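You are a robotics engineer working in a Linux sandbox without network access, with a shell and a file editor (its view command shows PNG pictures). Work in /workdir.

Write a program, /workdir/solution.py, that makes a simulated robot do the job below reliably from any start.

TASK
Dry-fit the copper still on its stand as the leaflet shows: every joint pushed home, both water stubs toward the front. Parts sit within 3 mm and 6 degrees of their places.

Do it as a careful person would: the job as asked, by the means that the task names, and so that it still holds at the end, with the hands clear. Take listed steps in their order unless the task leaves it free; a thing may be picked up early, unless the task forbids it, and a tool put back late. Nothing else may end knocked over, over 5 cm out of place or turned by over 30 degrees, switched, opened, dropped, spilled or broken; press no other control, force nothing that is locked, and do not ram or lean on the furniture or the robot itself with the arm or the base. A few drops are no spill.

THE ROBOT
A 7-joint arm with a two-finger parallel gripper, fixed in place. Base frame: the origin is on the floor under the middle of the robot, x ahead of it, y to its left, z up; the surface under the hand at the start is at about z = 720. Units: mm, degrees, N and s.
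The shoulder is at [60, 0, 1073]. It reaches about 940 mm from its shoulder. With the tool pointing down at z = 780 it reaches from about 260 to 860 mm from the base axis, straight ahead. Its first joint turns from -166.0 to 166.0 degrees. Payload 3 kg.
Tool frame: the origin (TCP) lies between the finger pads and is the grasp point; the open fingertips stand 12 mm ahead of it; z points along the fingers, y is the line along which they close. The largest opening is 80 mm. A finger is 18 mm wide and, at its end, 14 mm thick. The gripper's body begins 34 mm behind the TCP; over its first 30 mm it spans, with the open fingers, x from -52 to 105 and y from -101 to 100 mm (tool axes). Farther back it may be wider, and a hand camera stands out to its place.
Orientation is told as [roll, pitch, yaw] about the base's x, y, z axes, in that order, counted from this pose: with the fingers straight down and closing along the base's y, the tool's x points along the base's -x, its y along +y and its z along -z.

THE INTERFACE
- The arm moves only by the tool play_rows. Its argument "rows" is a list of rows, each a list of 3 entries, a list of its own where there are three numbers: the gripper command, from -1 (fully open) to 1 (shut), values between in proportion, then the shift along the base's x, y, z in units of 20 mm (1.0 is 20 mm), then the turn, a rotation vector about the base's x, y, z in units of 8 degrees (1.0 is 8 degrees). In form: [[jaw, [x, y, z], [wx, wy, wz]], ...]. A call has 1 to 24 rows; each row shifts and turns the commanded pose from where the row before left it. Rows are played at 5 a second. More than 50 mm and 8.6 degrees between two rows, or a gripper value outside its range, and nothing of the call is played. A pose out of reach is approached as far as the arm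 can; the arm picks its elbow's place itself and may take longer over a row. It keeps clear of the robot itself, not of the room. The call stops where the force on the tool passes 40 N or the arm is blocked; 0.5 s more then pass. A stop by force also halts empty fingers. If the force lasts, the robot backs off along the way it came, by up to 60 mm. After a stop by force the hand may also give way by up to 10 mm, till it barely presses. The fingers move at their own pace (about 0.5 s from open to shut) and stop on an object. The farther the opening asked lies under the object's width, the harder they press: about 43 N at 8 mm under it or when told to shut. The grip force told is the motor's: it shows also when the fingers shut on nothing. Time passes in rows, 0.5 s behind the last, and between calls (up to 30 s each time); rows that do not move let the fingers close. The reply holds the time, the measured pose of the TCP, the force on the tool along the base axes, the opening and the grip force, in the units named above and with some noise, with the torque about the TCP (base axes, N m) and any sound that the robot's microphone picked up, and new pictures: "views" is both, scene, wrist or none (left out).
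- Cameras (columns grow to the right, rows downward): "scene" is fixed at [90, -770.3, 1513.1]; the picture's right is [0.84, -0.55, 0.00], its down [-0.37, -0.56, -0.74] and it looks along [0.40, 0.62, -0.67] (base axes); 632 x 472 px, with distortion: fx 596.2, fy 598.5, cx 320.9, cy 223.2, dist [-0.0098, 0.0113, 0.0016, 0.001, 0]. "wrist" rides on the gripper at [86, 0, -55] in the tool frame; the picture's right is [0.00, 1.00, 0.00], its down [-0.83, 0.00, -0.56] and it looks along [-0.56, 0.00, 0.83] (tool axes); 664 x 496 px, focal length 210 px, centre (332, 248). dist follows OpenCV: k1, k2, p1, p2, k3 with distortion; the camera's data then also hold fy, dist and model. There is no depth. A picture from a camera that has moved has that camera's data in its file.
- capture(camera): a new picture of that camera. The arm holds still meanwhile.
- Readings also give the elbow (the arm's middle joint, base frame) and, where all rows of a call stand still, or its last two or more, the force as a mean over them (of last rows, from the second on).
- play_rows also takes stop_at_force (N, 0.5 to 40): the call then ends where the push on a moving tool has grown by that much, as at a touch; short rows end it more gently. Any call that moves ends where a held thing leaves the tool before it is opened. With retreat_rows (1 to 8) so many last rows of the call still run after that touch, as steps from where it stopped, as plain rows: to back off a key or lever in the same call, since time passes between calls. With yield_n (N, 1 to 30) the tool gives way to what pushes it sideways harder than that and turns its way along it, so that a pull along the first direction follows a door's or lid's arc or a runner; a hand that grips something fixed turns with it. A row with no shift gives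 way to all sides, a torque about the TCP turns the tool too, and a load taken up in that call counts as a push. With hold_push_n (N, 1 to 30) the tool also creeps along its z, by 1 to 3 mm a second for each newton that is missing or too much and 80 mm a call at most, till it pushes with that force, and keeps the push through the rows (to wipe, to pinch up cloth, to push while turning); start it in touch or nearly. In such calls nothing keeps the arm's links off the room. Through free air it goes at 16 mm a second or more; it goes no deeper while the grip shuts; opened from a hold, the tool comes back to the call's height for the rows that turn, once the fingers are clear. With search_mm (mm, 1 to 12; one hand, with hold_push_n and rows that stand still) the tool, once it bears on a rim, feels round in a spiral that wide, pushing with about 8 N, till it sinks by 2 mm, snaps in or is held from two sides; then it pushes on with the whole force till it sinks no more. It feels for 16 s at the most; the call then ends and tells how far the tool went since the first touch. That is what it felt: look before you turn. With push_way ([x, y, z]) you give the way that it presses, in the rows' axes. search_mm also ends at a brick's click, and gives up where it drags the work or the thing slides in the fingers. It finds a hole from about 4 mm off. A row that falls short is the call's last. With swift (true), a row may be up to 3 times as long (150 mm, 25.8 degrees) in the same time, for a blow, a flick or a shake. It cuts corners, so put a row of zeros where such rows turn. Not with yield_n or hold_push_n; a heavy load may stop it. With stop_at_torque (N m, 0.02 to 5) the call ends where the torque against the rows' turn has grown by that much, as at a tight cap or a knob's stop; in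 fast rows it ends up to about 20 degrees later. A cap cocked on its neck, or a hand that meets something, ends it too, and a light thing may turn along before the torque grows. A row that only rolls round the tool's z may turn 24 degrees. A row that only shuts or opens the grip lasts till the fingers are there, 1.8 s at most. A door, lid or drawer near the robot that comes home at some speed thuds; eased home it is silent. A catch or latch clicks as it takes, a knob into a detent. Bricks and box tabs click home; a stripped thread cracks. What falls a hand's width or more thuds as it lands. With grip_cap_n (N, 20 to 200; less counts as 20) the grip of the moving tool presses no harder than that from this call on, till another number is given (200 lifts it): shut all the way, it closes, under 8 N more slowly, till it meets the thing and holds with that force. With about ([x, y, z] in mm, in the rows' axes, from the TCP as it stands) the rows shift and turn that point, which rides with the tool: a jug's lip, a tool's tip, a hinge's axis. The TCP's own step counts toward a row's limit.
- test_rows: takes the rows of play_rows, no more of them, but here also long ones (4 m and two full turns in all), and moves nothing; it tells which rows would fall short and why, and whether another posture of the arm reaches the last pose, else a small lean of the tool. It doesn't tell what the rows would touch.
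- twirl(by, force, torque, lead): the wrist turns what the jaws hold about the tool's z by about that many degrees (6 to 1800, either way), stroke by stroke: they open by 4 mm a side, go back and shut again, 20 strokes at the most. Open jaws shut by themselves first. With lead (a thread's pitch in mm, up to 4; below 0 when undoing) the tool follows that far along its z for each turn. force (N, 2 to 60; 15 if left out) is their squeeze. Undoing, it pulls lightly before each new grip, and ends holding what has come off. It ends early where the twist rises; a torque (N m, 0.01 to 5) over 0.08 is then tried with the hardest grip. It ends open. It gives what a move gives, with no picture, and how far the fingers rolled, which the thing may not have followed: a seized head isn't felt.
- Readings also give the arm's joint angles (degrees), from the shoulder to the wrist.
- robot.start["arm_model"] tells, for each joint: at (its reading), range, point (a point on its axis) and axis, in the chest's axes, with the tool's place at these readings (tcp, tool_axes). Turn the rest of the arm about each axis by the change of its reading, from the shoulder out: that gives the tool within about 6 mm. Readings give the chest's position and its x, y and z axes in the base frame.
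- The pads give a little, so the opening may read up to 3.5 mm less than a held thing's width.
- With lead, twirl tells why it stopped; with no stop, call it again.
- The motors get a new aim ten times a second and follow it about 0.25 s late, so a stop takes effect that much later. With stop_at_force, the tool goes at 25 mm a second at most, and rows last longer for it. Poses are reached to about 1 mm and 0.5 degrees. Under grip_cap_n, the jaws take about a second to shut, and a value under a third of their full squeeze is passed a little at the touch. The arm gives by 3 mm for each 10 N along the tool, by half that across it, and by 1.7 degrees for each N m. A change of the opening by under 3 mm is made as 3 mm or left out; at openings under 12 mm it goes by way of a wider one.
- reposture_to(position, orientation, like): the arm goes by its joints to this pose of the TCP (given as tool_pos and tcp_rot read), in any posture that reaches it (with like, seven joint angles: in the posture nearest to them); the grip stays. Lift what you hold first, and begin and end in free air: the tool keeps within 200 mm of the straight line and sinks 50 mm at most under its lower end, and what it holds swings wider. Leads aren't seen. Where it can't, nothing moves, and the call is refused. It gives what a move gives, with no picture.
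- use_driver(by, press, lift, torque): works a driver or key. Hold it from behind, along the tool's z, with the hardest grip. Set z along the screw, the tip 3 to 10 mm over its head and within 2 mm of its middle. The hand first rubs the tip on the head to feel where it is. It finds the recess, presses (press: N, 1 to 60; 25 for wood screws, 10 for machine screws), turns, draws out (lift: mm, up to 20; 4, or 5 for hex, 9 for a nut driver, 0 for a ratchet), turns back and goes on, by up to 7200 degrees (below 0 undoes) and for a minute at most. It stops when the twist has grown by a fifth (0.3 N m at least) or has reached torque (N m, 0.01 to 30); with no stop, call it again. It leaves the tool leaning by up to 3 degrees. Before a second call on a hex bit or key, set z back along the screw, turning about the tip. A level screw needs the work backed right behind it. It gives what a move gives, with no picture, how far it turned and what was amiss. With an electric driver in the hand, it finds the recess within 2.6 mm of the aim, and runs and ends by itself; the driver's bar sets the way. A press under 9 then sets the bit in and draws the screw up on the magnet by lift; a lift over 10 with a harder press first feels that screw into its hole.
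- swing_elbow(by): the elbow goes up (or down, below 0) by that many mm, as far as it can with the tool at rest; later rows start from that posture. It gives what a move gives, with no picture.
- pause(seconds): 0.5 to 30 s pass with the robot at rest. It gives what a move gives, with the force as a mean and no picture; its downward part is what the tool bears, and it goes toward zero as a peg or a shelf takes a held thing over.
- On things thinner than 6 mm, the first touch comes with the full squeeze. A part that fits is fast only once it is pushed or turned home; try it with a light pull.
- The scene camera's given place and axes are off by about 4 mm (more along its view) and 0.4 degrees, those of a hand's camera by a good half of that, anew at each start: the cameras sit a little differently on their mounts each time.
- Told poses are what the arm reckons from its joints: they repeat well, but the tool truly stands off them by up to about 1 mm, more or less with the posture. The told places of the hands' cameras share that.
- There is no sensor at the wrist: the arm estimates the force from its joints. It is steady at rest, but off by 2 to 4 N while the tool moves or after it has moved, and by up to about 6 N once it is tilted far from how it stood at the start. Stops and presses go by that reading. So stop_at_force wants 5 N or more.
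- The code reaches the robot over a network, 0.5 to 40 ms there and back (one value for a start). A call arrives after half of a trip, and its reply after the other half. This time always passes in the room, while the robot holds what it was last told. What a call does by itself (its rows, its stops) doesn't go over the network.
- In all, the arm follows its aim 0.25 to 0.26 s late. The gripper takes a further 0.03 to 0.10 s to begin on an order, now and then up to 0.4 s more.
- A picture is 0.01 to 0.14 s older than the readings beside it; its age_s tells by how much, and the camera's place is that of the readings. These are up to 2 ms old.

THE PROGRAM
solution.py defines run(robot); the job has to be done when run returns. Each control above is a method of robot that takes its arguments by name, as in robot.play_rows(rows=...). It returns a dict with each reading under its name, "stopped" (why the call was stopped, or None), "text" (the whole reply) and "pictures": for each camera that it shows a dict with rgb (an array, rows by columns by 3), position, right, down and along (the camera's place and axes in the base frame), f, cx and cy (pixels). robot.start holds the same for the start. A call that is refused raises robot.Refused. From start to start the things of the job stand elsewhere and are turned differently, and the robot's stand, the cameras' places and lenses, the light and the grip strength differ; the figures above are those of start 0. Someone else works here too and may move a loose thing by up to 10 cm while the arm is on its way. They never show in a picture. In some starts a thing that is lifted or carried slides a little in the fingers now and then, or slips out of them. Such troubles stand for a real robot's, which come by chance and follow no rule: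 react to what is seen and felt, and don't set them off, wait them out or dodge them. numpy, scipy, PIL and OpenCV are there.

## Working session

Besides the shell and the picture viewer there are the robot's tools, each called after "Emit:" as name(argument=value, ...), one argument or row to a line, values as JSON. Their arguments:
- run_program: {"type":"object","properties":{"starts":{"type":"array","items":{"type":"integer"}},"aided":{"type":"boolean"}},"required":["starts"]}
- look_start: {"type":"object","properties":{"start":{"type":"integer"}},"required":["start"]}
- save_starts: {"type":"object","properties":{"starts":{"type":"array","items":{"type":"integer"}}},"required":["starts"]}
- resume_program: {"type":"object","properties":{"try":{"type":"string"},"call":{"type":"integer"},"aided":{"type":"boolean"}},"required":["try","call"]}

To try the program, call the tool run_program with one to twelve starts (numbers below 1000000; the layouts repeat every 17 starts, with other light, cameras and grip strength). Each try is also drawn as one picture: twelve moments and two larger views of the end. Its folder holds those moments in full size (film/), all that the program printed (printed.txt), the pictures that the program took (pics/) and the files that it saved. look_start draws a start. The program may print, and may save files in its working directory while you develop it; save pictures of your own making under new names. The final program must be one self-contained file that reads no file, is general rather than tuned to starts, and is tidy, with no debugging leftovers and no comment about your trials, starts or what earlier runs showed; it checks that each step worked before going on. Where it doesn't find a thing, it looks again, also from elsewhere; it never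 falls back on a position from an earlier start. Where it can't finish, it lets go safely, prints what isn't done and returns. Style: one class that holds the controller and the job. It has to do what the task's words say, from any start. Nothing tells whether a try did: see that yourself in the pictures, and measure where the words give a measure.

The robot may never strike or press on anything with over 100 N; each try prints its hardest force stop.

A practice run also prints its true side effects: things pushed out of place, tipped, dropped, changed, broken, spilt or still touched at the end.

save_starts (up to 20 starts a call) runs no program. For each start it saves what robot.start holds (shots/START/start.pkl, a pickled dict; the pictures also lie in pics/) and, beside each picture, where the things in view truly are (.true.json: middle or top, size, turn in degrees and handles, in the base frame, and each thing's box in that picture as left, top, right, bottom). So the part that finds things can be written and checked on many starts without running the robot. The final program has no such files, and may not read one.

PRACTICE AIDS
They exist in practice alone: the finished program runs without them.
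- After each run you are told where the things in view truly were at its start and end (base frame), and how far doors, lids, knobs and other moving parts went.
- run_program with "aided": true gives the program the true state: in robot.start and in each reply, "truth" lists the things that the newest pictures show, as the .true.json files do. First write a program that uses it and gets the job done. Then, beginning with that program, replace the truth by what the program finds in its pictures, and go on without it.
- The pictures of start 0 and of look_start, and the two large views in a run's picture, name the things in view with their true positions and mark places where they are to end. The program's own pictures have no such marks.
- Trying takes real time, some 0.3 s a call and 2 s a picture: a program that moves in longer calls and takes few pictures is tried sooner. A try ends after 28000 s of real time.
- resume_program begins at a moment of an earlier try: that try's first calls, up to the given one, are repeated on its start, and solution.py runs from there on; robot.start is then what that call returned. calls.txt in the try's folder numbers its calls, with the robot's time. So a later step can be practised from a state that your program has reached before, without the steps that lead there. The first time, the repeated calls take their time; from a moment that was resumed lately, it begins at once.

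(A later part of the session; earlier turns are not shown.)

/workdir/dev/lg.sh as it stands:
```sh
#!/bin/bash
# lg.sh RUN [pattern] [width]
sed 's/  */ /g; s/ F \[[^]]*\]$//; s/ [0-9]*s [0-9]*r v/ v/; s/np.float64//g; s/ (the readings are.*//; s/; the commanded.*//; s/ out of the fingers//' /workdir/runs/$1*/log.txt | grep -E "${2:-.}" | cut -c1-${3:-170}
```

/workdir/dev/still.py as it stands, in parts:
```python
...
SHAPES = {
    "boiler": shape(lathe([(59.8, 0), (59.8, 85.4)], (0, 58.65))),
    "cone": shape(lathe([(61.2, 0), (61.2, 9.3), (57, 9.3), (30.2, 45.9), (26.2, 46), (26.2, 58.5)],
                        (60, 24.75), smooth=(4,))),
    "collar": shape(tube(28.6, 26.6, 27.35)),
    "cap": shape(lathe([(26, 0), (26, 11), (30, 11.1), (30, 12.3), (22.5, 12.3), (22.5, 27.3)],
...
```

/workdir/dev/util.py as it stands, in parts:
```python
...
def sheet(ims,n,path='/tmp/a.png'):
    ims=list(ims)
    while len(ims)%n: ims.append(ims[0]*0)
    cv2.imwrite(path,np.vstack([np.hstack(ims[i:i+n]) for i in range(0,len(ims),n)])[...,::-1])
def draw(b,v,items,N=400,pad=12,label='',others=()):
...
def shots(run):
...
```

```bash
cd /workdir; dev/lg.sh 020_start131 . 150 | awk -F'[][ ]' '($2>=1446 && $2<=1560)' | grep -v "checkpoint\|missing\|is_gone" | head -12;  dev/lg.sh 020_start131 enter 110 | awk -F'[][ ]' '($2>=690 && $2<=730)||($2>=1109 && $2<=1130)' | head -8; python3 - <<'E'
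import sys; sys.path.insert(0,'dev')
from util import *
b,at,S=shots('020_start131')
ims=[]
for i in (143,170,180):
    v=at(i); p0=b.held.in_hand.copy(); at(i+1); p1=b.held.in_hand.copy()
    for j,p in ((i,p0),(i,p1),(i+1,p1)):
        v=at(j); r=Record(**vars(v)|dict(tool=np.eye(4),held=[])); ims.append(draw(b,r,[(SHAPES['tee'],p)],N=330,pad=30,label=str(j)))
sheet(ims,3)
E
```

```text
[1454 v183] measure pipe 0.76 [-0. -0. -0.37] [ 0.14 -0.08 0. ] | est-true [ 0.03 -0.15 -0.68] yaw 120.0/-90 tilt 1/0.8
[1454 v183] measure jacket 0.00 [0. 0. 0.] [0. 0. 0.] | est-true [ 2.4 -2.53 -1.38] yaw -105.0/-105 tilt 2/0.1
[1454 v183] held tee 0.69 0.53
[1459 v183] enter 94.10 [0. 0. 0.] 89.64 [0.35 0.14]
[1465 v183] enter 19 [ 1.86 -1.17 0. ] 20.43 [ 0.65 -0.05]
[1468 v183] enter 19 [ 2.47 -1.52 0.01] 20.19 [0.43 0.39]
[1471 v183] enter 19 [ 1.25 -1.52 -0.01] 20.40 [0.83 0.01]
[1477 v183] enter 19 [ 2.47 -0.82 0.01] 20.36 [-0.02 0.09]
[1480 v183] enter 19 [ 1.26 -0.82 -0.01] 20.25 [0.48 0.4 ]
[1485 v183] enter 19 [ 1.86 -1.87 0. ] 20.47 [ 0.5 -0.15]
[1488 v183] enter 19 [ 1.86 -0.47 0. ] 20.19 [-0.09 -0.05]
[1491 v183] enter 19 [ 3.07 -1.18 0.02] 20.23 [-0.14 -0.07]
[695 v146] enter 94.10 [0. 0. 0.] 96.07 [0.25 0.12]
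[701 v146] enter 94.10 [ 0.61 -0.35 0. ] 96.17 [-0.1 0.31]
[707 v146] enter 94.10 [-0.61 -0.35 -0. ] 96.17 [0.1 0.12]
[713 v146] enter 94.10 [0.61 0.35 0. ] 96.27 [ 0.2 -0.09]
[719 v146] enter 94.10 [-0.61 0.35 -0. ] 96.47 [-0.5 -0.18]
[724 v146] enter 94.10 [ 0. -0.7 -0. ] 96.47 [0.25 0.02]
[730 v146] enter 94.10 [-0. 0.7 0. ] 96.17 [0.15 0.12]
[1111 v173] enter 94.10 [0. 0. 0.] 96.20 [-0.45 -0.23]
```

View /tmp/a.png

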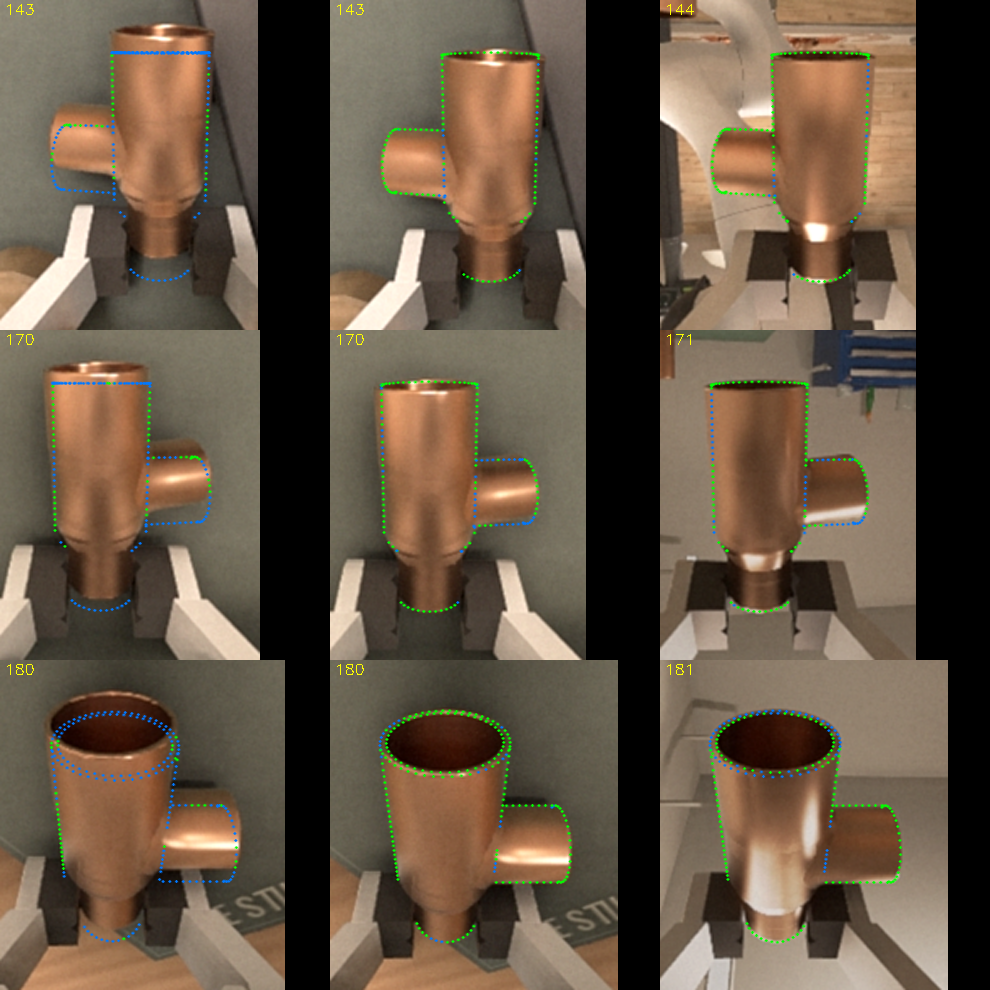

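```bash
cd /workdir && wc -l dev/src/*.py && cat dev/src/00_head.py dev/src/10_arm.py
```

```text
   285 dev/src/00_head.py
   338 dev/src/10_arm.py
   235 dev/src/20_see.py
    73 dev/src/30_kit.py
   199 dev/src/35_parts.py
   183 dev/src/40_plan.py
   360 dev/src/50_handle.py
   295 dev/src/60_job.py
  1968 total
"""Dry-fits the copper table still on its stand, in the order of the leaflet.

The wrist camera is calibrated on the stand, and every part is found and measured by fitting its
outline to the pictures. Grasps and paths are planned against a model of the arm and the table.
Lengths are in mm, angles in degrees; a pose is a 4 x 4 matrix in the robot's base frame.
"""
from collections import Counter
from itertools import product
from types import SimpleNamespace as Record
from warnings import catch_warnings, simplefilter

import cv2
import numpy as np
from numpy.linalg import inv, norm
from scipy.spatial import cKDTree
from scipy.spatial.transform import Rotation

X, Y, Z = np.eye(3)


def shift(vector):
    """The pose that only shifts."""
    pose = np.eye(4)
    pose[:3, 3] = vector
    return pose


def turn(axis, degrees=1.0, about=(0, 0, 0)):
    """The pose that turns by axis * degrees about a point."""
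    pose = np.eye(4)
    pose[:3, :3] = Rotation.from_rotvec(np.asarray(axis, float) * degrees, degrees=True).as_matrix()
    pose[:3, 3] = about - pose[:3, :3] @ about
    return pose


def apply(pose, points):
    return np.asarray(points, float) @ pose[:3, :3].T + pose[:3, 3]


def difference(a, b):
    """The shift and the rotation vector that lead from pose a to pose b."""
    return b[:3, 3] - a[:3, 3], Rotation.from_matrix(b[:3, :3] @ a[:3, :3].T).as_rotvec(degrees=True)


def moved(pose, step, spin):
    """The pose shifted by step and turned about its own origin by the rotation vector spin."""
    return shift(step) @ turn(spin, about=pose[:3, 3]) @ pose


def between(a, b, share):
    step, spin = difference(a, b)
    return moved(a, step * share, spin * share)


def angle(a, b):
    return np.degrees(np.arctan2(norm(np.cross(a, b)), np.dot(a, b)))


def aligning(a, b, about):
    """The least turn about a point that takes direction a to direction b."""
    axis = np.cross(a, b)
    return turn(axis / (norm(axis) + 1e-12), angle(a, b), about)


def bearing(vector):
    return np.degrees(np.arctan2(vector[1], vector[0]))


def wrap(degrees):
    return (degrees + 180) % 360 - 180


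def lathe(profile, bores=(0, 0), smooth=(), frame=np.eye(4)):
    """A turned shell: its (radius, height) corners, its end bores and the corners that show no edge."""
    return Record(profile=np.array(profile, float), bores=bores, smooth=smooth, frame=frame)


def tube(radius, length, bore):
    return lathe([(radius, 0), (radius, length)], (bore, bore))


def skin(lathes, grow=0.0, spacing=5):
    """Points spread over turned shells, `grow` mm outside their surface."""
    points = []
    for shell in lathes:
        profile = shell.profile + (grow, 0)
        profile[[0, -1], 1] += -grow, grow
        for a, b in zip(profile, profile[1:]):
            for radius, height in np.linspace(a, b, int(norm(b - a) / spacing) + 2):
                around = np.linspace(0, 2 * np.pi, 4 * int(1.6 * radius / spacing + 2), endpoint=False)
                ring = np.c_[radius * np.cos(around), radius * np.sin(around), 0 * around + height]
                points.append(apply(shell.frame, ring))
    return np.vstack(points)


def shape(*lathes, boxes=()):
    """A body made of turned shells and boxes."""
    return Record(lathes=lathes, boxes=np.array(boxes, float).reshape(-1, 2, 3), points=skin(lathes))


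# The parts, each with its origin in the middle of its foot.
ALONG_X = turn(Y, 90)
BRANCH = shift((0, 0, 29)) @ ALONG_X
SHAPES = {
    "boiler": shape(lathe([(59.8, 0), (59.8, 85.4)], (0, 58.65))),
    "cone": shape(lathe([(61.2, 0), (61.2, 9.3), (57, 9.3), (30.2, 45.9), (26.2, 46), (26.2, 58.5)],
                        (60, 24.75), smooth=(4,))),
    "collar": shape(tube(28.6, 26.6, 27.35)),
    "cap": shape(lathe([(26, 0), (26, 11), (30, 11.1), (30, 12.3), (22.5, 12.3), (22.5, 27.3)],
                       (24.8, 21.3), smooth=(1, 2, 4))),
    "column": shape(tube(20.5, 80.3, 19.2)),
    "reducer": shape(lathe([(22.15, 0), (22.15, 31.4), (10.7, 49), (9.05, 50.7), (9.05, 68)],
                           (20.8, 7.75), smooth=(2,))),
    "stub": shape(tube(7.9, 46, 6.9)),
    "pipe": shape(tube(7.85, 273.9, 6.9)),
    "jacket": shape(tube(11, 120, 10.15)),
    "tee": shape(lathe([(12.35, 0), (12.35, 40), (8.95, 44), (8.95, 57.7)], (11.15, 7.95), smooth=(1, 2)),
                 lathe([(8.95, 11), (8.95, 26.7)], (0, 7.9), smooth=(0,), frame=BRANCH)),
    "swan neck": shape(
        lathe([(9, -66), (9, -50), (7.8, -49.9), (7.8, 49.9), (9, 50), (9, 66)], smooth=(0, 2, 3, 5),
              frame=shift((0, 0, 27.1)) @ ALONG_X),
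        *[lathe([(9.1, 0), (9.1, 16)], (7.9, 0), smooth=(1,), frame=shift((x, 0, 0))) for x in (-75, 75)],
        *[lathe([(8, -8), (8, 8)], smooth=(0, 1), frame=shift((73 * side, 0, 24.5)) @ turn(Y, -45 * side))
          for side in (-1, 1)]),
}

PIPE_TOP = shape(lathe([(7.85, 220), (7.85, 273.9)], (0, 6.9), smooth=(0,)))

KIT = ("boiler", "cone", "collar", "cap", "column", "reducer", "stub", "pipe", "tee", "stub", "jacket", "tee", "stub",
       "swan neck")
SEARCH_ORDER = ("boiler", "cone", "swan neck", "cap", "reducer", "collar", "column", "pipe", "jacket", "stub", "tee")
FOUND, SURE = 1.15, 1.55  # scores of a part in the overview
CLOSE_BLURS = (5, 3, 1.6, 0.9, 0.6)  # pixels, from the first round of a fit to the last
GONE, SEEN, CLEAR = 0.25, 0.36, 0.55  # shares of an outline that the pictures confirm

# How each part can rest, and the steps in which it is tried turned about the vertical.
UPRIGHT, LYING, UPSIDE_DOWN = np.eye(4), turn(X, 90), turn(X, 180)
RESTS = {
    "boiler": [(UPRIGHT, [0]), (turn(X, 9), range(0, 360, 45)), (LYING, range(0, 360, 20))],
    "cone": [(UPRIGHT, [0]), (turn(X, 9), range(0, 360, 45)), (turn(X, 125.4), range(0, 360, 20))],
    "collar": [(UPRIGHT, [0]), (LYING, range(0, 180, 15))],
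    "cap": [(UPRIGHT, [0]), (UPSIDE_DOWN, [0]), (turn(X, 70), range(0, 360, 20)), (turn(X, 116.6), range(0, 360, 20))],
    "column": [(UPRIGHT, [0]), (LYING, range(0, 180, 10))],
    "reducer": [(UPRIGHT, [0]), (LYING, range(0, 360, 15)), (turn(X, 109.7), range(0, 360, 15))],
    "stub": [(UPRIGHT, [0]), (LYING, range(0, 180, 15))],
    "pipe": [(UPRIGHT, [0]), (LYING, range(0, 180, 3))],
    "jacket": [(UPRIGHT, [0]), (LYING, range(0, 180, 6))],
    "tee": [(UPRIGHT, range(0, 360, 20)), (UPSIDE_DOWN, range(0, 360, 20))] + [
        (LYING @ turn(Z, roll), range(0, 360, 15)) for roll in (-10, 35, 70, 110, 145, 190)],
    "swan neck": [(UPRIGHT, range(0, 180, 5)), (turn(Y, 4.6), range(0, 360, 5)), (LYING, range(0, 360, 5))],
}
ON_ITS_SIDE = {"boiler": [], "cone": [turn(X, 125.4)], "cap": [turn(X, 70), turn(X, 116.6)],
               "tee": [LYING @ turn(Z, -8), LYING @ turn(Z, 188)]}
KEYED = ("tee", "swan neck")
REVERSIBLE = ("collar", "column", "stub", "pipe", "jacket")

# Where each part can be gripped, the best place first: the place on the part and the width there.
HOLDS = {
    "boiler": [(shift((0, 59.2, 73)), 1.2)],
    "cone": [(shift(60 * Z), 52.4)],
    "collar": [(shift(19 * Z), 57.2)],
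    "cap": [(shift(26 * Z), 45)],
    "column": [(shift(66 * Z), 41), (shift(55 * Z), 41)],
    "reducer": [(shift(64 * Z), 18.1), (shift(22 * Z), 44.3)],
    "stub": [(shift(height * Z), 15.8) for height in (38, 31, 23, 25, 21)],
    "pipe": [(shift(height * Z), 15.7) for height in (260, 130, 160)],
    "jacket": [(shift(height * Z), 22) for height in (95, 75, 110, 60)],
    "tee": [(shift(height * Z), 24.6 if height < 40 else 17.9) for height in (33, 9, 5, 52, 56)],
    "swan neck": [(shift((x, 0, 27.1)), 15.6) for x in (0, -25, 25)],
}
MAKESHIFT_HOLDS = {  # good enough to move a part out of a tight spot
    "cone": [(shift((0, 60.6, -3)), 1.2)],
    "collar": [(shift((0, 28, 19)), 1.2), (shift(13.3 * Z) @ LYING, 26.6)],
    "cap": [(shift(11.7 * Z), 60)],
    "column": [(shift(40 * Z), 41), (shift(76 * Z), 41)],
    "pipe": [(shift(height * Z), 15.7) for height in (195, 230)],
    "swan neck": [(shift((57, 0, 27.1)), 18), (shift((75, 0, 6)) @ turn(Z, 90), 18.2)],
}


def template(body, count=120):
    """Points just inside a body and points in the air round it."""
    inside, outside = skin(body.lathes, -2, 3), skin(body.lathes, 7, 4)
    outside = outside[cKDTree(body.points).query(outside)[0] > 6]
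    return [np.random.default_rng(0).permutation(points)[:count] for points in (inside, outside)]


TEMPLATES = {kind: template(body) for kind, body in SHAPES.items()}
PART_CLOUDS = {kind: cKDTree(skin(body.lathes, spacing=3)) for kind, body in SHAPES.items()}
TILTS = (0, 15, 30, 45, 52, 58, 65, 72, 80, 90, 100, 108, 112, 122, 128, 135, 150, 165, 180)
ROLLS = {"swan neck": (0, -25, 25, -90, 90)}
HOVER, SHOVE, LIFTS = 50, 90, {"pipe": 70, "jacket": 55}

# The kit's frame lies on the board under the middle of the stand; x runs from the boiler to the
# condenser and y to the back.
BOILER_AT, SOCKET_AT = np.array([-55.0, 0, 0]), np.array([95.0, 0, 0])
BOARD, PLATE = ((-420, -185, -12), (420, 115, 0)), ((-140, -75, 0), (140, 75, 10))
TABLE_LEVEL, WALL_AT = -12, 430
SOCKET = shape(lathe([(14, 10), (14, 80.4)], (0, 9.05), frame=shift(SOCKET_AT)))
STAND = shape(*SOCKET.lathes, boxes=[PLATE, BOARD])
PINS = shape(*[lathe([(5, 10), (5, 14), (2, 21.5)], smooth=(0, 1), frame=shift(BOILER_AT) @ turn(Z, way) @ shift(65.4 * X))
               for way in (30, 150, 270)])
PEGS = shape(*[lathe([(radius, 0), (radius, height), (0.1, height + 0.1)], frame=shift((x, y, 0)))
               for x, y, radius, height in ((215, 70, 19, 14), (-215, -120, 20, 12), (290, -10, 10, 16), (370, -5, 6.5, 12),
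                                            (210, -10, 7, 14), (295, 75, 6.5, 50), (370, 75, 9.5, 30), (-75, -140, 7, 8),
                                            (75, -140, 7, 8))])
CRADLES, CRADLE_LEVEL = np.array([(240, -100, 0), (310, -100, 0)], float), 8
CHOCKS = np.array([at + (x, side * y, z) for at in CRADLES for x, side, y, z in
                   product((-11.5, -8.5, 8.5, 11.5), (-1, 1), (11, 14, 17), (2, 5, 8, 11, 14))])
FITTINGS = np.vstack([SOCKET.points, PINS.points, PEGS.points, CHOCKS])
SPACE_CORNER, SPACE_CELLS, CELL = np.array([-612, -300, TABLE_LEVEL]), (408, 240, 50), 3

# The leaflet's steps: the part, the earlier steps whose parts it goes onto (none: the stand), its place
# on the first of them, and how far before its seat it has to get past a rim.
TO_FRONT = turn(Z, -90)
RISER, PIPE, LOWER_TEE, LOWER_STUB, JACKET, UPPER_TEE, UPPER_STUB, SWAN_NECK = range(6, 14)
THREADED, WATER_STUBS = (LOWER_TEE, JACKET, UPPER_TEE), (LOWER_STUB, UPPER_STUB)
STEPS = [Record(name=name, kind=kind, bases=bases, place=place, gates=gates) for name, kind, bases, place, gates in (
    ("boiler", "boiler", (), shift(BOILER_AT + 10 * Z), (12,)),
    ("vapour cone", "cone", (0,), shift(77 * Z), (8.4,)),
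    ("collar", "collar", (1,), shift(46 * Z), (12.5,)),
    ("cap", "cap", (2,), shift(15.2 * Z), (11.4,)),
    ("column tube", "column", (3,), shift(12 * Z), (15.3,)),
    ("reducer", "reducer", (4,), shift(52.7 * Z), (27.6,)),
    ("riser stub", "stub", (5,), shift(55.7 * Z), (12.3,)),
    ("condenser pipe", "pipe", (), shift(SOCKET_AT + 40.3 * Z), (40.1,)),
    ("lower tee", "tee", (PIPE,), shift(97.8 * Z) @ TO_FRONT @ UPSIDE_DOWN, (233.8,)),
    ("lower water stub", "stub", (LOWER_TEE,), BRANCH @ shift(15 * Z), (11.7,)),
    ("water jacket", "jacket", (PIPE, LOWER_TEE), shift(78.8 * Z), (195.1, 19)),
    ("upper tee", "tee", (PIPE, JACKET), shift(179.8 * Z) @ TO_FRONT, (94.1, 19)),
    ("upper water stub", "stub", (UPPER_TEE,), BRANCH @ shift(15 * Z), (11.7,)),
    ("swan neck", "swan neck", (RISER, PIPE), shift((75, 0, 33)), (13,)))]
SURVEY, CHECK, ATTEMPTS = -1, len(STEPS), 14
SWAN_ENDS = np.array([-75 * X, 75 * X])
HOPS = sorted(((i + j / 2, j * 0.866) for i, j in product(range(-4, 5), repeat=2) if abs(i + j) < 5), key=norm)

# The arm: modified Denavit-Hartenberg rows (a, d, alpha, sign and offset of the reading).
LINKS = ((0, 0, 0, 1, 0), (0, 0, -90, 1, 0), (0, 316, 90, 1, 0), (82.5, 0, 90, -1, 0),
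         (-82.5, 384, -90, 1, 0), (0, 0, 90, -1, 180), (88, 0, 90, 1, 0))
FLANGE = shift((0, 0, 207)) @ turn(Z, 180)
JOINT_RANGE = np.array([(-145, 145), (-85, 85), (-145, 145), (38, 166), (-145, 145), (-20, 140), (-191, 101)], float)
EASY_POSTURE = np.array([0, 0, 0, 115, 0, 65, -45.0])
ARM_BALLS = np.array([  # link, centre and radius
    (2, 0, 0, -150, 62), (2, 0, 0, -80, 62), (2, 82, 60, 0, 60), (3, 0, 0, 0, 60), (3, 0, 0, 60, 60),
    (3, -82, 70, 0, 62), (4, 0, 0, -250, 62), (4, 0, 20, -200, 60), (4, 0, 70, -150, 42), (4, 0, 85, -100, 38),
    (4, 0, 90, -50, 40), (4, 0, 80, 0, 54), (4, 0, 35, 0, 56), (5, 0, 0, 8, 56), (5, 45, 5, 0, 52),
    (5, 88, 38, 0, 48), (5, 88, 5, 0, 48), (5, 88, -25, 0, 48)], float)
HAND_BOXES = np.array([
    ((-21, -102, -104), (21, 102, -35)), ((-53, -19, -88), (-20, 19, -46)), ((-32, -32, -112), (32, 32, -70)),
    ((-30, -92, -150), (30, 104, -104)), ((-44, -22, -165), (44, 22, -110)), ((-36, -36, -165), (36, 36, -110)),
    ((20, -9, -104), (55, 9, -78)), ((55, -9, -92), (80, 9, -66)), ((74, -14, -87), (108, 14, -52))], float)
FINGER_BOXES = np.array([((-9, 0, -9), (9, 14, 12)), ((-10, 6, -20), (10, 22, -9)), ((-11, 9, -36), (11, 27, -20))], float)
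BOX_CORNERS = np.array(list(product((False, True), repeat=3)))
FINGERS_DOWN = turn(Y, 180)
CAMERA_MOUNT = shift((85.5, 0, -55)) @ turn(Y, -34.23) @ turn(Z, 90)
SIGHT_LINE = turn(Y, -57)
SLIDING, SWINGING = (6, 0.2, 6, 0.05, 0.05, 0.05), (6, 0.3, 6, 0.5, 4, 0.5)  # how a part may move between the pads


class Setback(Exception):
    """A step did not work out."""


class StillBuilder:
    """The controller and the job."""

    def __init__(self, robot):
        self.robot = robot
        self.reading = robot.start
        self.aim = self.tool
        self.opening = 80.0
        model = robot.start["arm_model"]
        self.shoulder = np.add(robot.start["chest position"], model["point"][0])
        self.mount = CAMERA_MOUNT
        self.kit = None
        self.parts = []
        self.fitted = {}
        self.done = set()
        self.tries = Counter()
        self.tried = []
        self.held = None
        self.upset = False
        self.tones = {}
        self.lens = self.view(robot.start["pictures"]["wrist"], robot.start)
        self.clutter = np.zeros((0, 3))

    # ---------------------------------------------------------------- the arm's model

    def link_frames(self, joints):
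        """The frames of the seven links and of the tool, for an array of postures."""
        joints = np.atleast_2d(joints)
        frame, frames = shift(self.shoulder), []
        for reading, (a, d, alpha, sign, offset) in zip(joints.T, LINKS):
            theta, alpha = np.radians(sign * reading + offset), np.radians(alpha)
            c, s, ca, sa = np.cos(theta), np.sin(theta), np.cos(alpha), np.sin(alpha)
< truncated lines 306-338 >
....3, 0) - 150 * off ** 7))[..., None]
                step += wish - inverse @ (jacobian.transpose(0, 2, 1) @ wish)
            joints += step[..., 0] / np.maximum(1, abs(step).max(1) / 25)
            if relax:
                joints = np.clip(joints, *JOINT_RANGE.T)
        inside = ((joints >= JOINT_RANGE[:, 0] - 3) & (joints <= JOINT_RANGE[:, 1] + 3)).all(1)
        return joints, inside & (norm(error, axis=1) < 4e-3)

    def postures(self, pose):
        """Different postures that reach a pose, the handiest first."""
        way = bearing(pose[:3, 3] - 200 * pose[:3, 2] - self.shoulder)
        seeds = [(way + swing, 10, -swing, 115, roll, 65, wrist)
                 for swing, roll, wrist in product((-45, 45), (-70, 0, 70), (-140, -45, 50))]
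        eased, ok = self.solve(seeds + [self.joints], pose, 22, relax=0.2)
        found = list(eased[ok])
        found += list(np.compress(*self.solve(self.joints, pose, 12)[::-1], axis=0))
        if found:
            swung = [best + (swing, 0, -swing, 0, 0, 0, 0) for best in found[:1] for swing in (-50, 50)]
            found += list(np.compress(*self.solve(swung, pose, 10)[::-1], axis=0))
        different = []
        for joints in sorted(found, key=self.awkwardness):
            if all(abs(joints - other).max() > 15 for other in different):
                different.append(joints)
        return different[:5]

    def awkwardness(self, joints):
        off = (joints - JOINT_RANGE.mean(1)) / np.ptp(JOINT_RANGE, axis=1) * 2
        return (off ** 6).sum() + (joints[2] / 90) ** 2 + abs(joints - self.joints).max() / 150

    def follow(self, joints, poses):
        """The postures that the arm passes along these poses, or None where it cannot."""
        passed = []
        for pose in poses:
            (joints,), (ok,) = self.solve(joints, pose)
            if not ok:
                return None
            passed.append(joints)
        return np.array(passed)

    @staticmethod
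    def line(*corners, spacing=20):
        """Poses along straight lines through the corners."""
        poses = [corners[0]]
        for a, b in zip(corners, corners[1:]):
            step, spin = difference(a, b)
            count = int(max(norm(step), 3 * norm(spin)) / spacing) + 1
            poses += [between(a, b, (i + 1) / count) for i in range(count)]
        return poses

    # ---------------------------------------------------------------- room to move in

    def obstacles(self, without=()):
        """Points on all that stands on the table, and on the robot's own foot."""
        foot = skin([lathe([(105, -340), (100, -200), (75, -150), (75, -40)])], spacing=12) + self.shoulder
        clouds = [foot, self.clutter] + ([] if self.kit is None else [apply(self.kit, FITTINGS)])
        clouds += [apply(part.pose, SHAPES[part.kind].points) for part in self.parts
                   if part is not self.held and not any(part is other for other in without)]
        return cKDTree(np.vstack(clouds))

    def headroom(self, points):
        """How far points are from the table, the board, the stand's plate and the wall behind."""
        if not self.parts:
            return points[..., 2] - 1020
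        local = apply(inv(self.kit), points)
        slabs = self.box_distance(local.reshape(-1, 3), STAND.boxes).reshape(local.shape[:-1])
        return np.minimum.reduce([slabs, local[..., 2] - TABLE_LEVEL, WALL_AT - local[..., 1]])

    @staticmethod
    def box_distance(points, boxes):
        outside = np.maximum(boxes[:, 0] - points[:, None], points[:, None] - boxes[:, 1])
        return (norm(np.maximum(outside, 0), axis=2) + np.minimum(outside.max(2), 0)).min(1)

    @staticmethod
    def finger_boxes(opening, shut_to=None):
        """The fingers at an opening, or the space that they sweep as they shut."""
        left = FINGER_BOXES + np.outer((opening if shut_to is None else shut_to, opening), Y / 2)
        return np.concatenate([left, np.sort(left * (1, -1, 1), axis=1)])

    def gap(self, pose, boxes, cloud, floor=True):
        """The least distance from boxes that ride on the tool to the obstacles (35 at most)."""
        points = apply(inv(pose), cloud.data)
        for axis, (low, high) in enumerate(zip(boxes.min((0, 1)), boxes.max((0, 1)))):
            points = points[(points[:, axis] > low - 35) & (points[:, axis] < high + 35)]
        least = self.box_distance(points, boxes).min(initial=35)
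        if floor:
            corners = np.where(BOX_CORNERS[:, None], boxes[:, 1], boxes[:, 0])
            least = min(least, self.headroom(apply(pose, corners)).min())
        return least

    def arm_balls(self, postures):
        """The centres of the balls that stand for the arm's links, for each posture."""
        frames = self.link_frames(postures)[:, ARM_BALLS[:, 0].astype(int)]
        return (frames[..., :3, :3] @ ARM_BALLS[:, 1:4, None])[..., 0] + frames[..., :3, 3]

    def apart(self, a, b):
        """How far the arm's links in two postures are from each other."""
        return norm(np.subtract(*self.arm_balls([a, b])), axis=1).max()

    def arm_gap(self, postures, cloud):
        """The least distance from the arm's links to the obstacles, for each posture."""
        centres = self.arm_balls(postures)
        distance = np.minimum(cloud.query(centres, distance_upper_bound=130)[0], self.headroom(centres))
        return (distance - ARM_BALLS[:, 4]).min(1)

    def all_gap(self, joints, cloud):
        """The least distance from the arm, the hand and what it holds to the obstacles."""
        pose = self.tool_at(joints)
        least = min(self.arm_gap(joints, cloud)[0], self.gap(pose, HAND_BOXES, cloud),
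                    self.gap(pose, self.finger_boxes(self.reading["width"]), cloud))
        if self.held:
            points = apply(pose @ self.held.in_hand, SHAPES[self.held.kind].points[::3])
            least = min(least, cloud.query(points, distance_upper_bound=60)[0].min(), self.headroom(points).min())
        return least

    def is_free(self, poses, margin, cloud):
        """Whether the arm can follow straight lines through these poses, clear of everything."""
        passed = self.follow(self.joints, self.line(self.tool, *poses, spacing=15))
        if passed is None:
            return False
        margin = min(margin, self.all_gap(passed[0], cloud) - 1)
        return all(self.all_gap(joints, cloud) >= margin for joints in passed[::-1])

    @staticmethod
    def leg(a, b):
        """Postures along the joints' straight line from one posture to another."""
        return np.linspace(a, b, int(abs(b - a).max() / 1.5) + 2)[1:]

    def route(self, goal, cloud):
        """Legs that lead from the present posture to the goal, well clear of everything."""
        start = self.joints
        ends = [Record(joints=joints, pose=self.tool_at(joints), gap=self.all_gap(joints, cloud)) for joints in (start, goal)]
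        top = max(end.pose[2, 3] for end in ends)
        tucked = np.array([0, -25, 0, 105, 0, 100, 0.0]) + (start + goal) / 2 * (1, 0, 0, 0, 0, 0, 1)

        def raised(end, up, aside, way):
            way += bearing(self.shoulder - end.pose[:3, 3])
            pose = shift(Z * (top + up - end.pose[2, 3]) + apply(turn(Z, way), aside * X)) @ end.pose
            (joints,), (ok,) = self.solve(end.joints, pose, 12)
            return joints if ok else self.solve(joints, pose, 16, relax=0.1)[0][0]

        def clear(leg, margin):
            for joints in np.vstack([leg[4::8], leg[::2]]):
                place = self.tool_at(joints)[:3, 3]
                allowed = min([margin] + [end.gap - 2 + 0.1 * norm(place - end.pose[:3, 3]) for end in ends])
                if self.all_gap(joints, cloud) < allowed:
                    return False
            return True

        def detours(margin):
            yield []
            for via, aside, up in product((0, 1), (0, 70, 150), (0, 50, 110, 180, 260, 340)):
                yield [raised(ends[0], up, aside, 0), *[tucked] * via, raised(ends[1], up, aside, 0)]
            for up, *ways in product((0, 110, 260), *[range(0, 360, 72)] * 2) if margin < 20 else ():
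                yield [raised(end, up, 120, way) for end, way in zip(ends, ways)]

        for margin in (30, 14, 7):
            for detour in detours(margin):
                stops = [start, *detour, goal]
                legs = [self.leg(a, b) for a, b in zip(stops, stops[1:]) if abs(b - a).max() > 0.2]
                if all(clear(leg, margin) for leg in legs[::-1]):
                    return legs
        raise Setback("no clear way for the arm")

    # ---------------------------------------------------------------- motion

    @staticmethod
    def pose_of(position, angles):
        pose = shift(position)
        pose[:3, :3] = Rotation.from_euler("xyz", angles, degrees=True).as_matrix()
        return pose @ FINGERS_DOWN

    @staticmethod
    def told(pose):
        """A tool pose as the robot keeps it: position and angles in tenths."""
        with catch_warnings():
            simplefilter("ignore")
            angles = Rotation.from_matrix((pose @ FINGERS_DOWN)[:3, :3]).as_euler("xyz", degrees=True)
        return pose[:3, 3].round(1).tolist(), angles.round(1).tolist()

    @property
    def tool(self):
        return self.pose_of(self.reading["tool_pos"], self.reading["tcp_rot"])

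    @property
    def joints(self):
        return np.array(self.reading["joint angles"], float)

    def play(self, poses, rest=0, **options):
        """Moves through the poses, one a row. Tells whether the move ran to its end."""
        poses = list(poses)
        poses += [poses[-1] if poses else self.aim] * rest
        for first in range(0, len(poses), 24):
            batch = [self.pose_of(*self.told(pose)) for pose in [self.aim] + poses[first:first + 24]]
            steps = [difference(a, b) for a, b in zip(batch, batch[1:])]
            rows = [[1 - self.opening / 40, (step / 20).tolist(), (spin / 8).tolist()] for step, spin in steps]
            self.reading = self.robot.play_rows(rows=rows, **options)
            self.aim = batch[-1]
            if self.reading["stopped"]:
                self.aim = self.aim_after_stop(batch)
            if self.held and not self.is_holding():
                raise Setback(f"the {self.held.kind} slipped out of the fingers")
            if self.reading["stopped"]:
                return False
        return True

    def is_holding(self):
        return self.reading["width"] > self.held.width / 2

    def aim_after_stop(self, batch):
        """The commanded pose after a stop: on the rows' line after a touch, else where the tool is."""
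        if "row's line" not in self.reading["stopped"]:
            return self.tool
        poses = self.line(*batch, spacing=0.1)
        return min(poses, key=lambda pose: norm(pose[:3, 3] - self.reading["tool_pos"]))

    def paced(self, poses, pace):
        """Rows along a chain of poses: at most `pace` mm each, with a gentle start and end."""
        poses = [self.aim] + list(poses)
        steps = [difference(a, b) for a, b in zip(poses, poses[1:])]
        clock = np.cumsum([0] + [max(norm(step) / pace, norm(spin) / 7.5, 1e-6) for step, spin in steps])
        count = int(clock[-1] + (2 if pace > 12 and clock[-1] > 0.4 else 1))
        share = np.minimum(1, np.minimum(np.arange(1, count + 1), np.arange(count, 0, -1)) / (2 if pace > 12 else 1))
        marks = np.interp(np.cumsum(share) / share.sum() * clock[-1], clock, range(len(poses)))
        index = np.minimum(marks.astype(int), len(poses) - 2)
        return [between(poses[i], poses[i + 1], mark - i) for i, mark in zip(index, marks)]

    def glide(self, *poses, pace=25, rest=0):
        """Moves along straight lines through free air."""
        if not self.play(self.paced(poses, pace), rest):
            raise Setback(self.reading["stopped"])

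    def settle(self, pose, within=0.6):
        """Moves to a pose in free air and takes out what the arm stays off it."""
        self.glide(pose, pace=15, rest=1)
        for _ in range(3):
            step, spin = difference(self.tool, pose)
            if norm(step) < within and norm(spin) < within:
                break
            self.play([moved(self.aim, step, spin)], rest=1)
            if norm(step) > 1.3 or norm(spin) > 0.7:
                self.aim = pose

    def travel(self, goal):
        """Takes the arm to a posture; plans anew whenever the elbow has gone its own way."""
        cloud = self.obstacles()
        if not any(all(self.trace(leg, cloud) for leg in self.route(goal, cloud)) for _ in range(5)):
            raise Setback("the arm does not take the planned posture")
        if norm(difference(self.tool, self.aim)[0]) > 3:
            self.play([], rest=3)
            pose, self.aim = self.aim, self.tool
            self.glide(pose, rest=1)

    def trace(self, leg, cloud):
        """Leads the arm along a leg, by rows where its elbow will follow; tells whether it kept to the leg."""
        while len(leg):
            poses = self.link_frames(leg)[:, 7]
            joints, count = self.joints, 0
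            for wanted, pose in zip(leg, poses):
                (joints,), (ok,) = self.solve(joints, pose)
                if not ok or self.apart(joints, wanted) > 22:
                    break
                count += 1
            if count == len(leg) or count >= 20:
                count = count if count == len(leg) else count - 5
                self.glide(*poses[:count], pace=32 if self.held else 45)
                how = "glide"  #D
            else:
                count = min(len(leg), 24)
                least = min(6, *[self.all_gap(joints, cloud) - 2 for joints in (self.joints, leg[count - 1])])
                if any(self.all_gap(joints, cloud) < least for joints in self.leg(self.joints, leg[count - 1])[::2]):
                    self.say("CHORD blocked")  #D
                    return False
                self.reposture(leg[count - 1], poses[:count])
                how = "reposture"  #D
            if self.apart(self.joints, leg[count - 1]) > 45:
                self.say("STRAYED", how, leg[count - 1].round(), self.joints.round())  #D
                return False
            leg = leg[count:]
        return True

    def reposture(self, joints, poses):
        """A short stretch by the joints, where the elbow has to go another way than it would."""
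        position, angles = self.told(poses[-1])
        try:
            self.reading = self.robot.reposture_to(position=position, orientation=angles, like=joints.tolist())
        except self.robot.Refused:
            self.glide(*poses)
            return
        self.aim = poses[-1]
        if self.reading["stopped"]:
            self.aim = self.tool
            raise Setback(self.reading["stopped"])

    def set_fingers(self, opening):
        self.opening = float(np.clip(opening, 0, 80))
        self.play([], rest=1)
```

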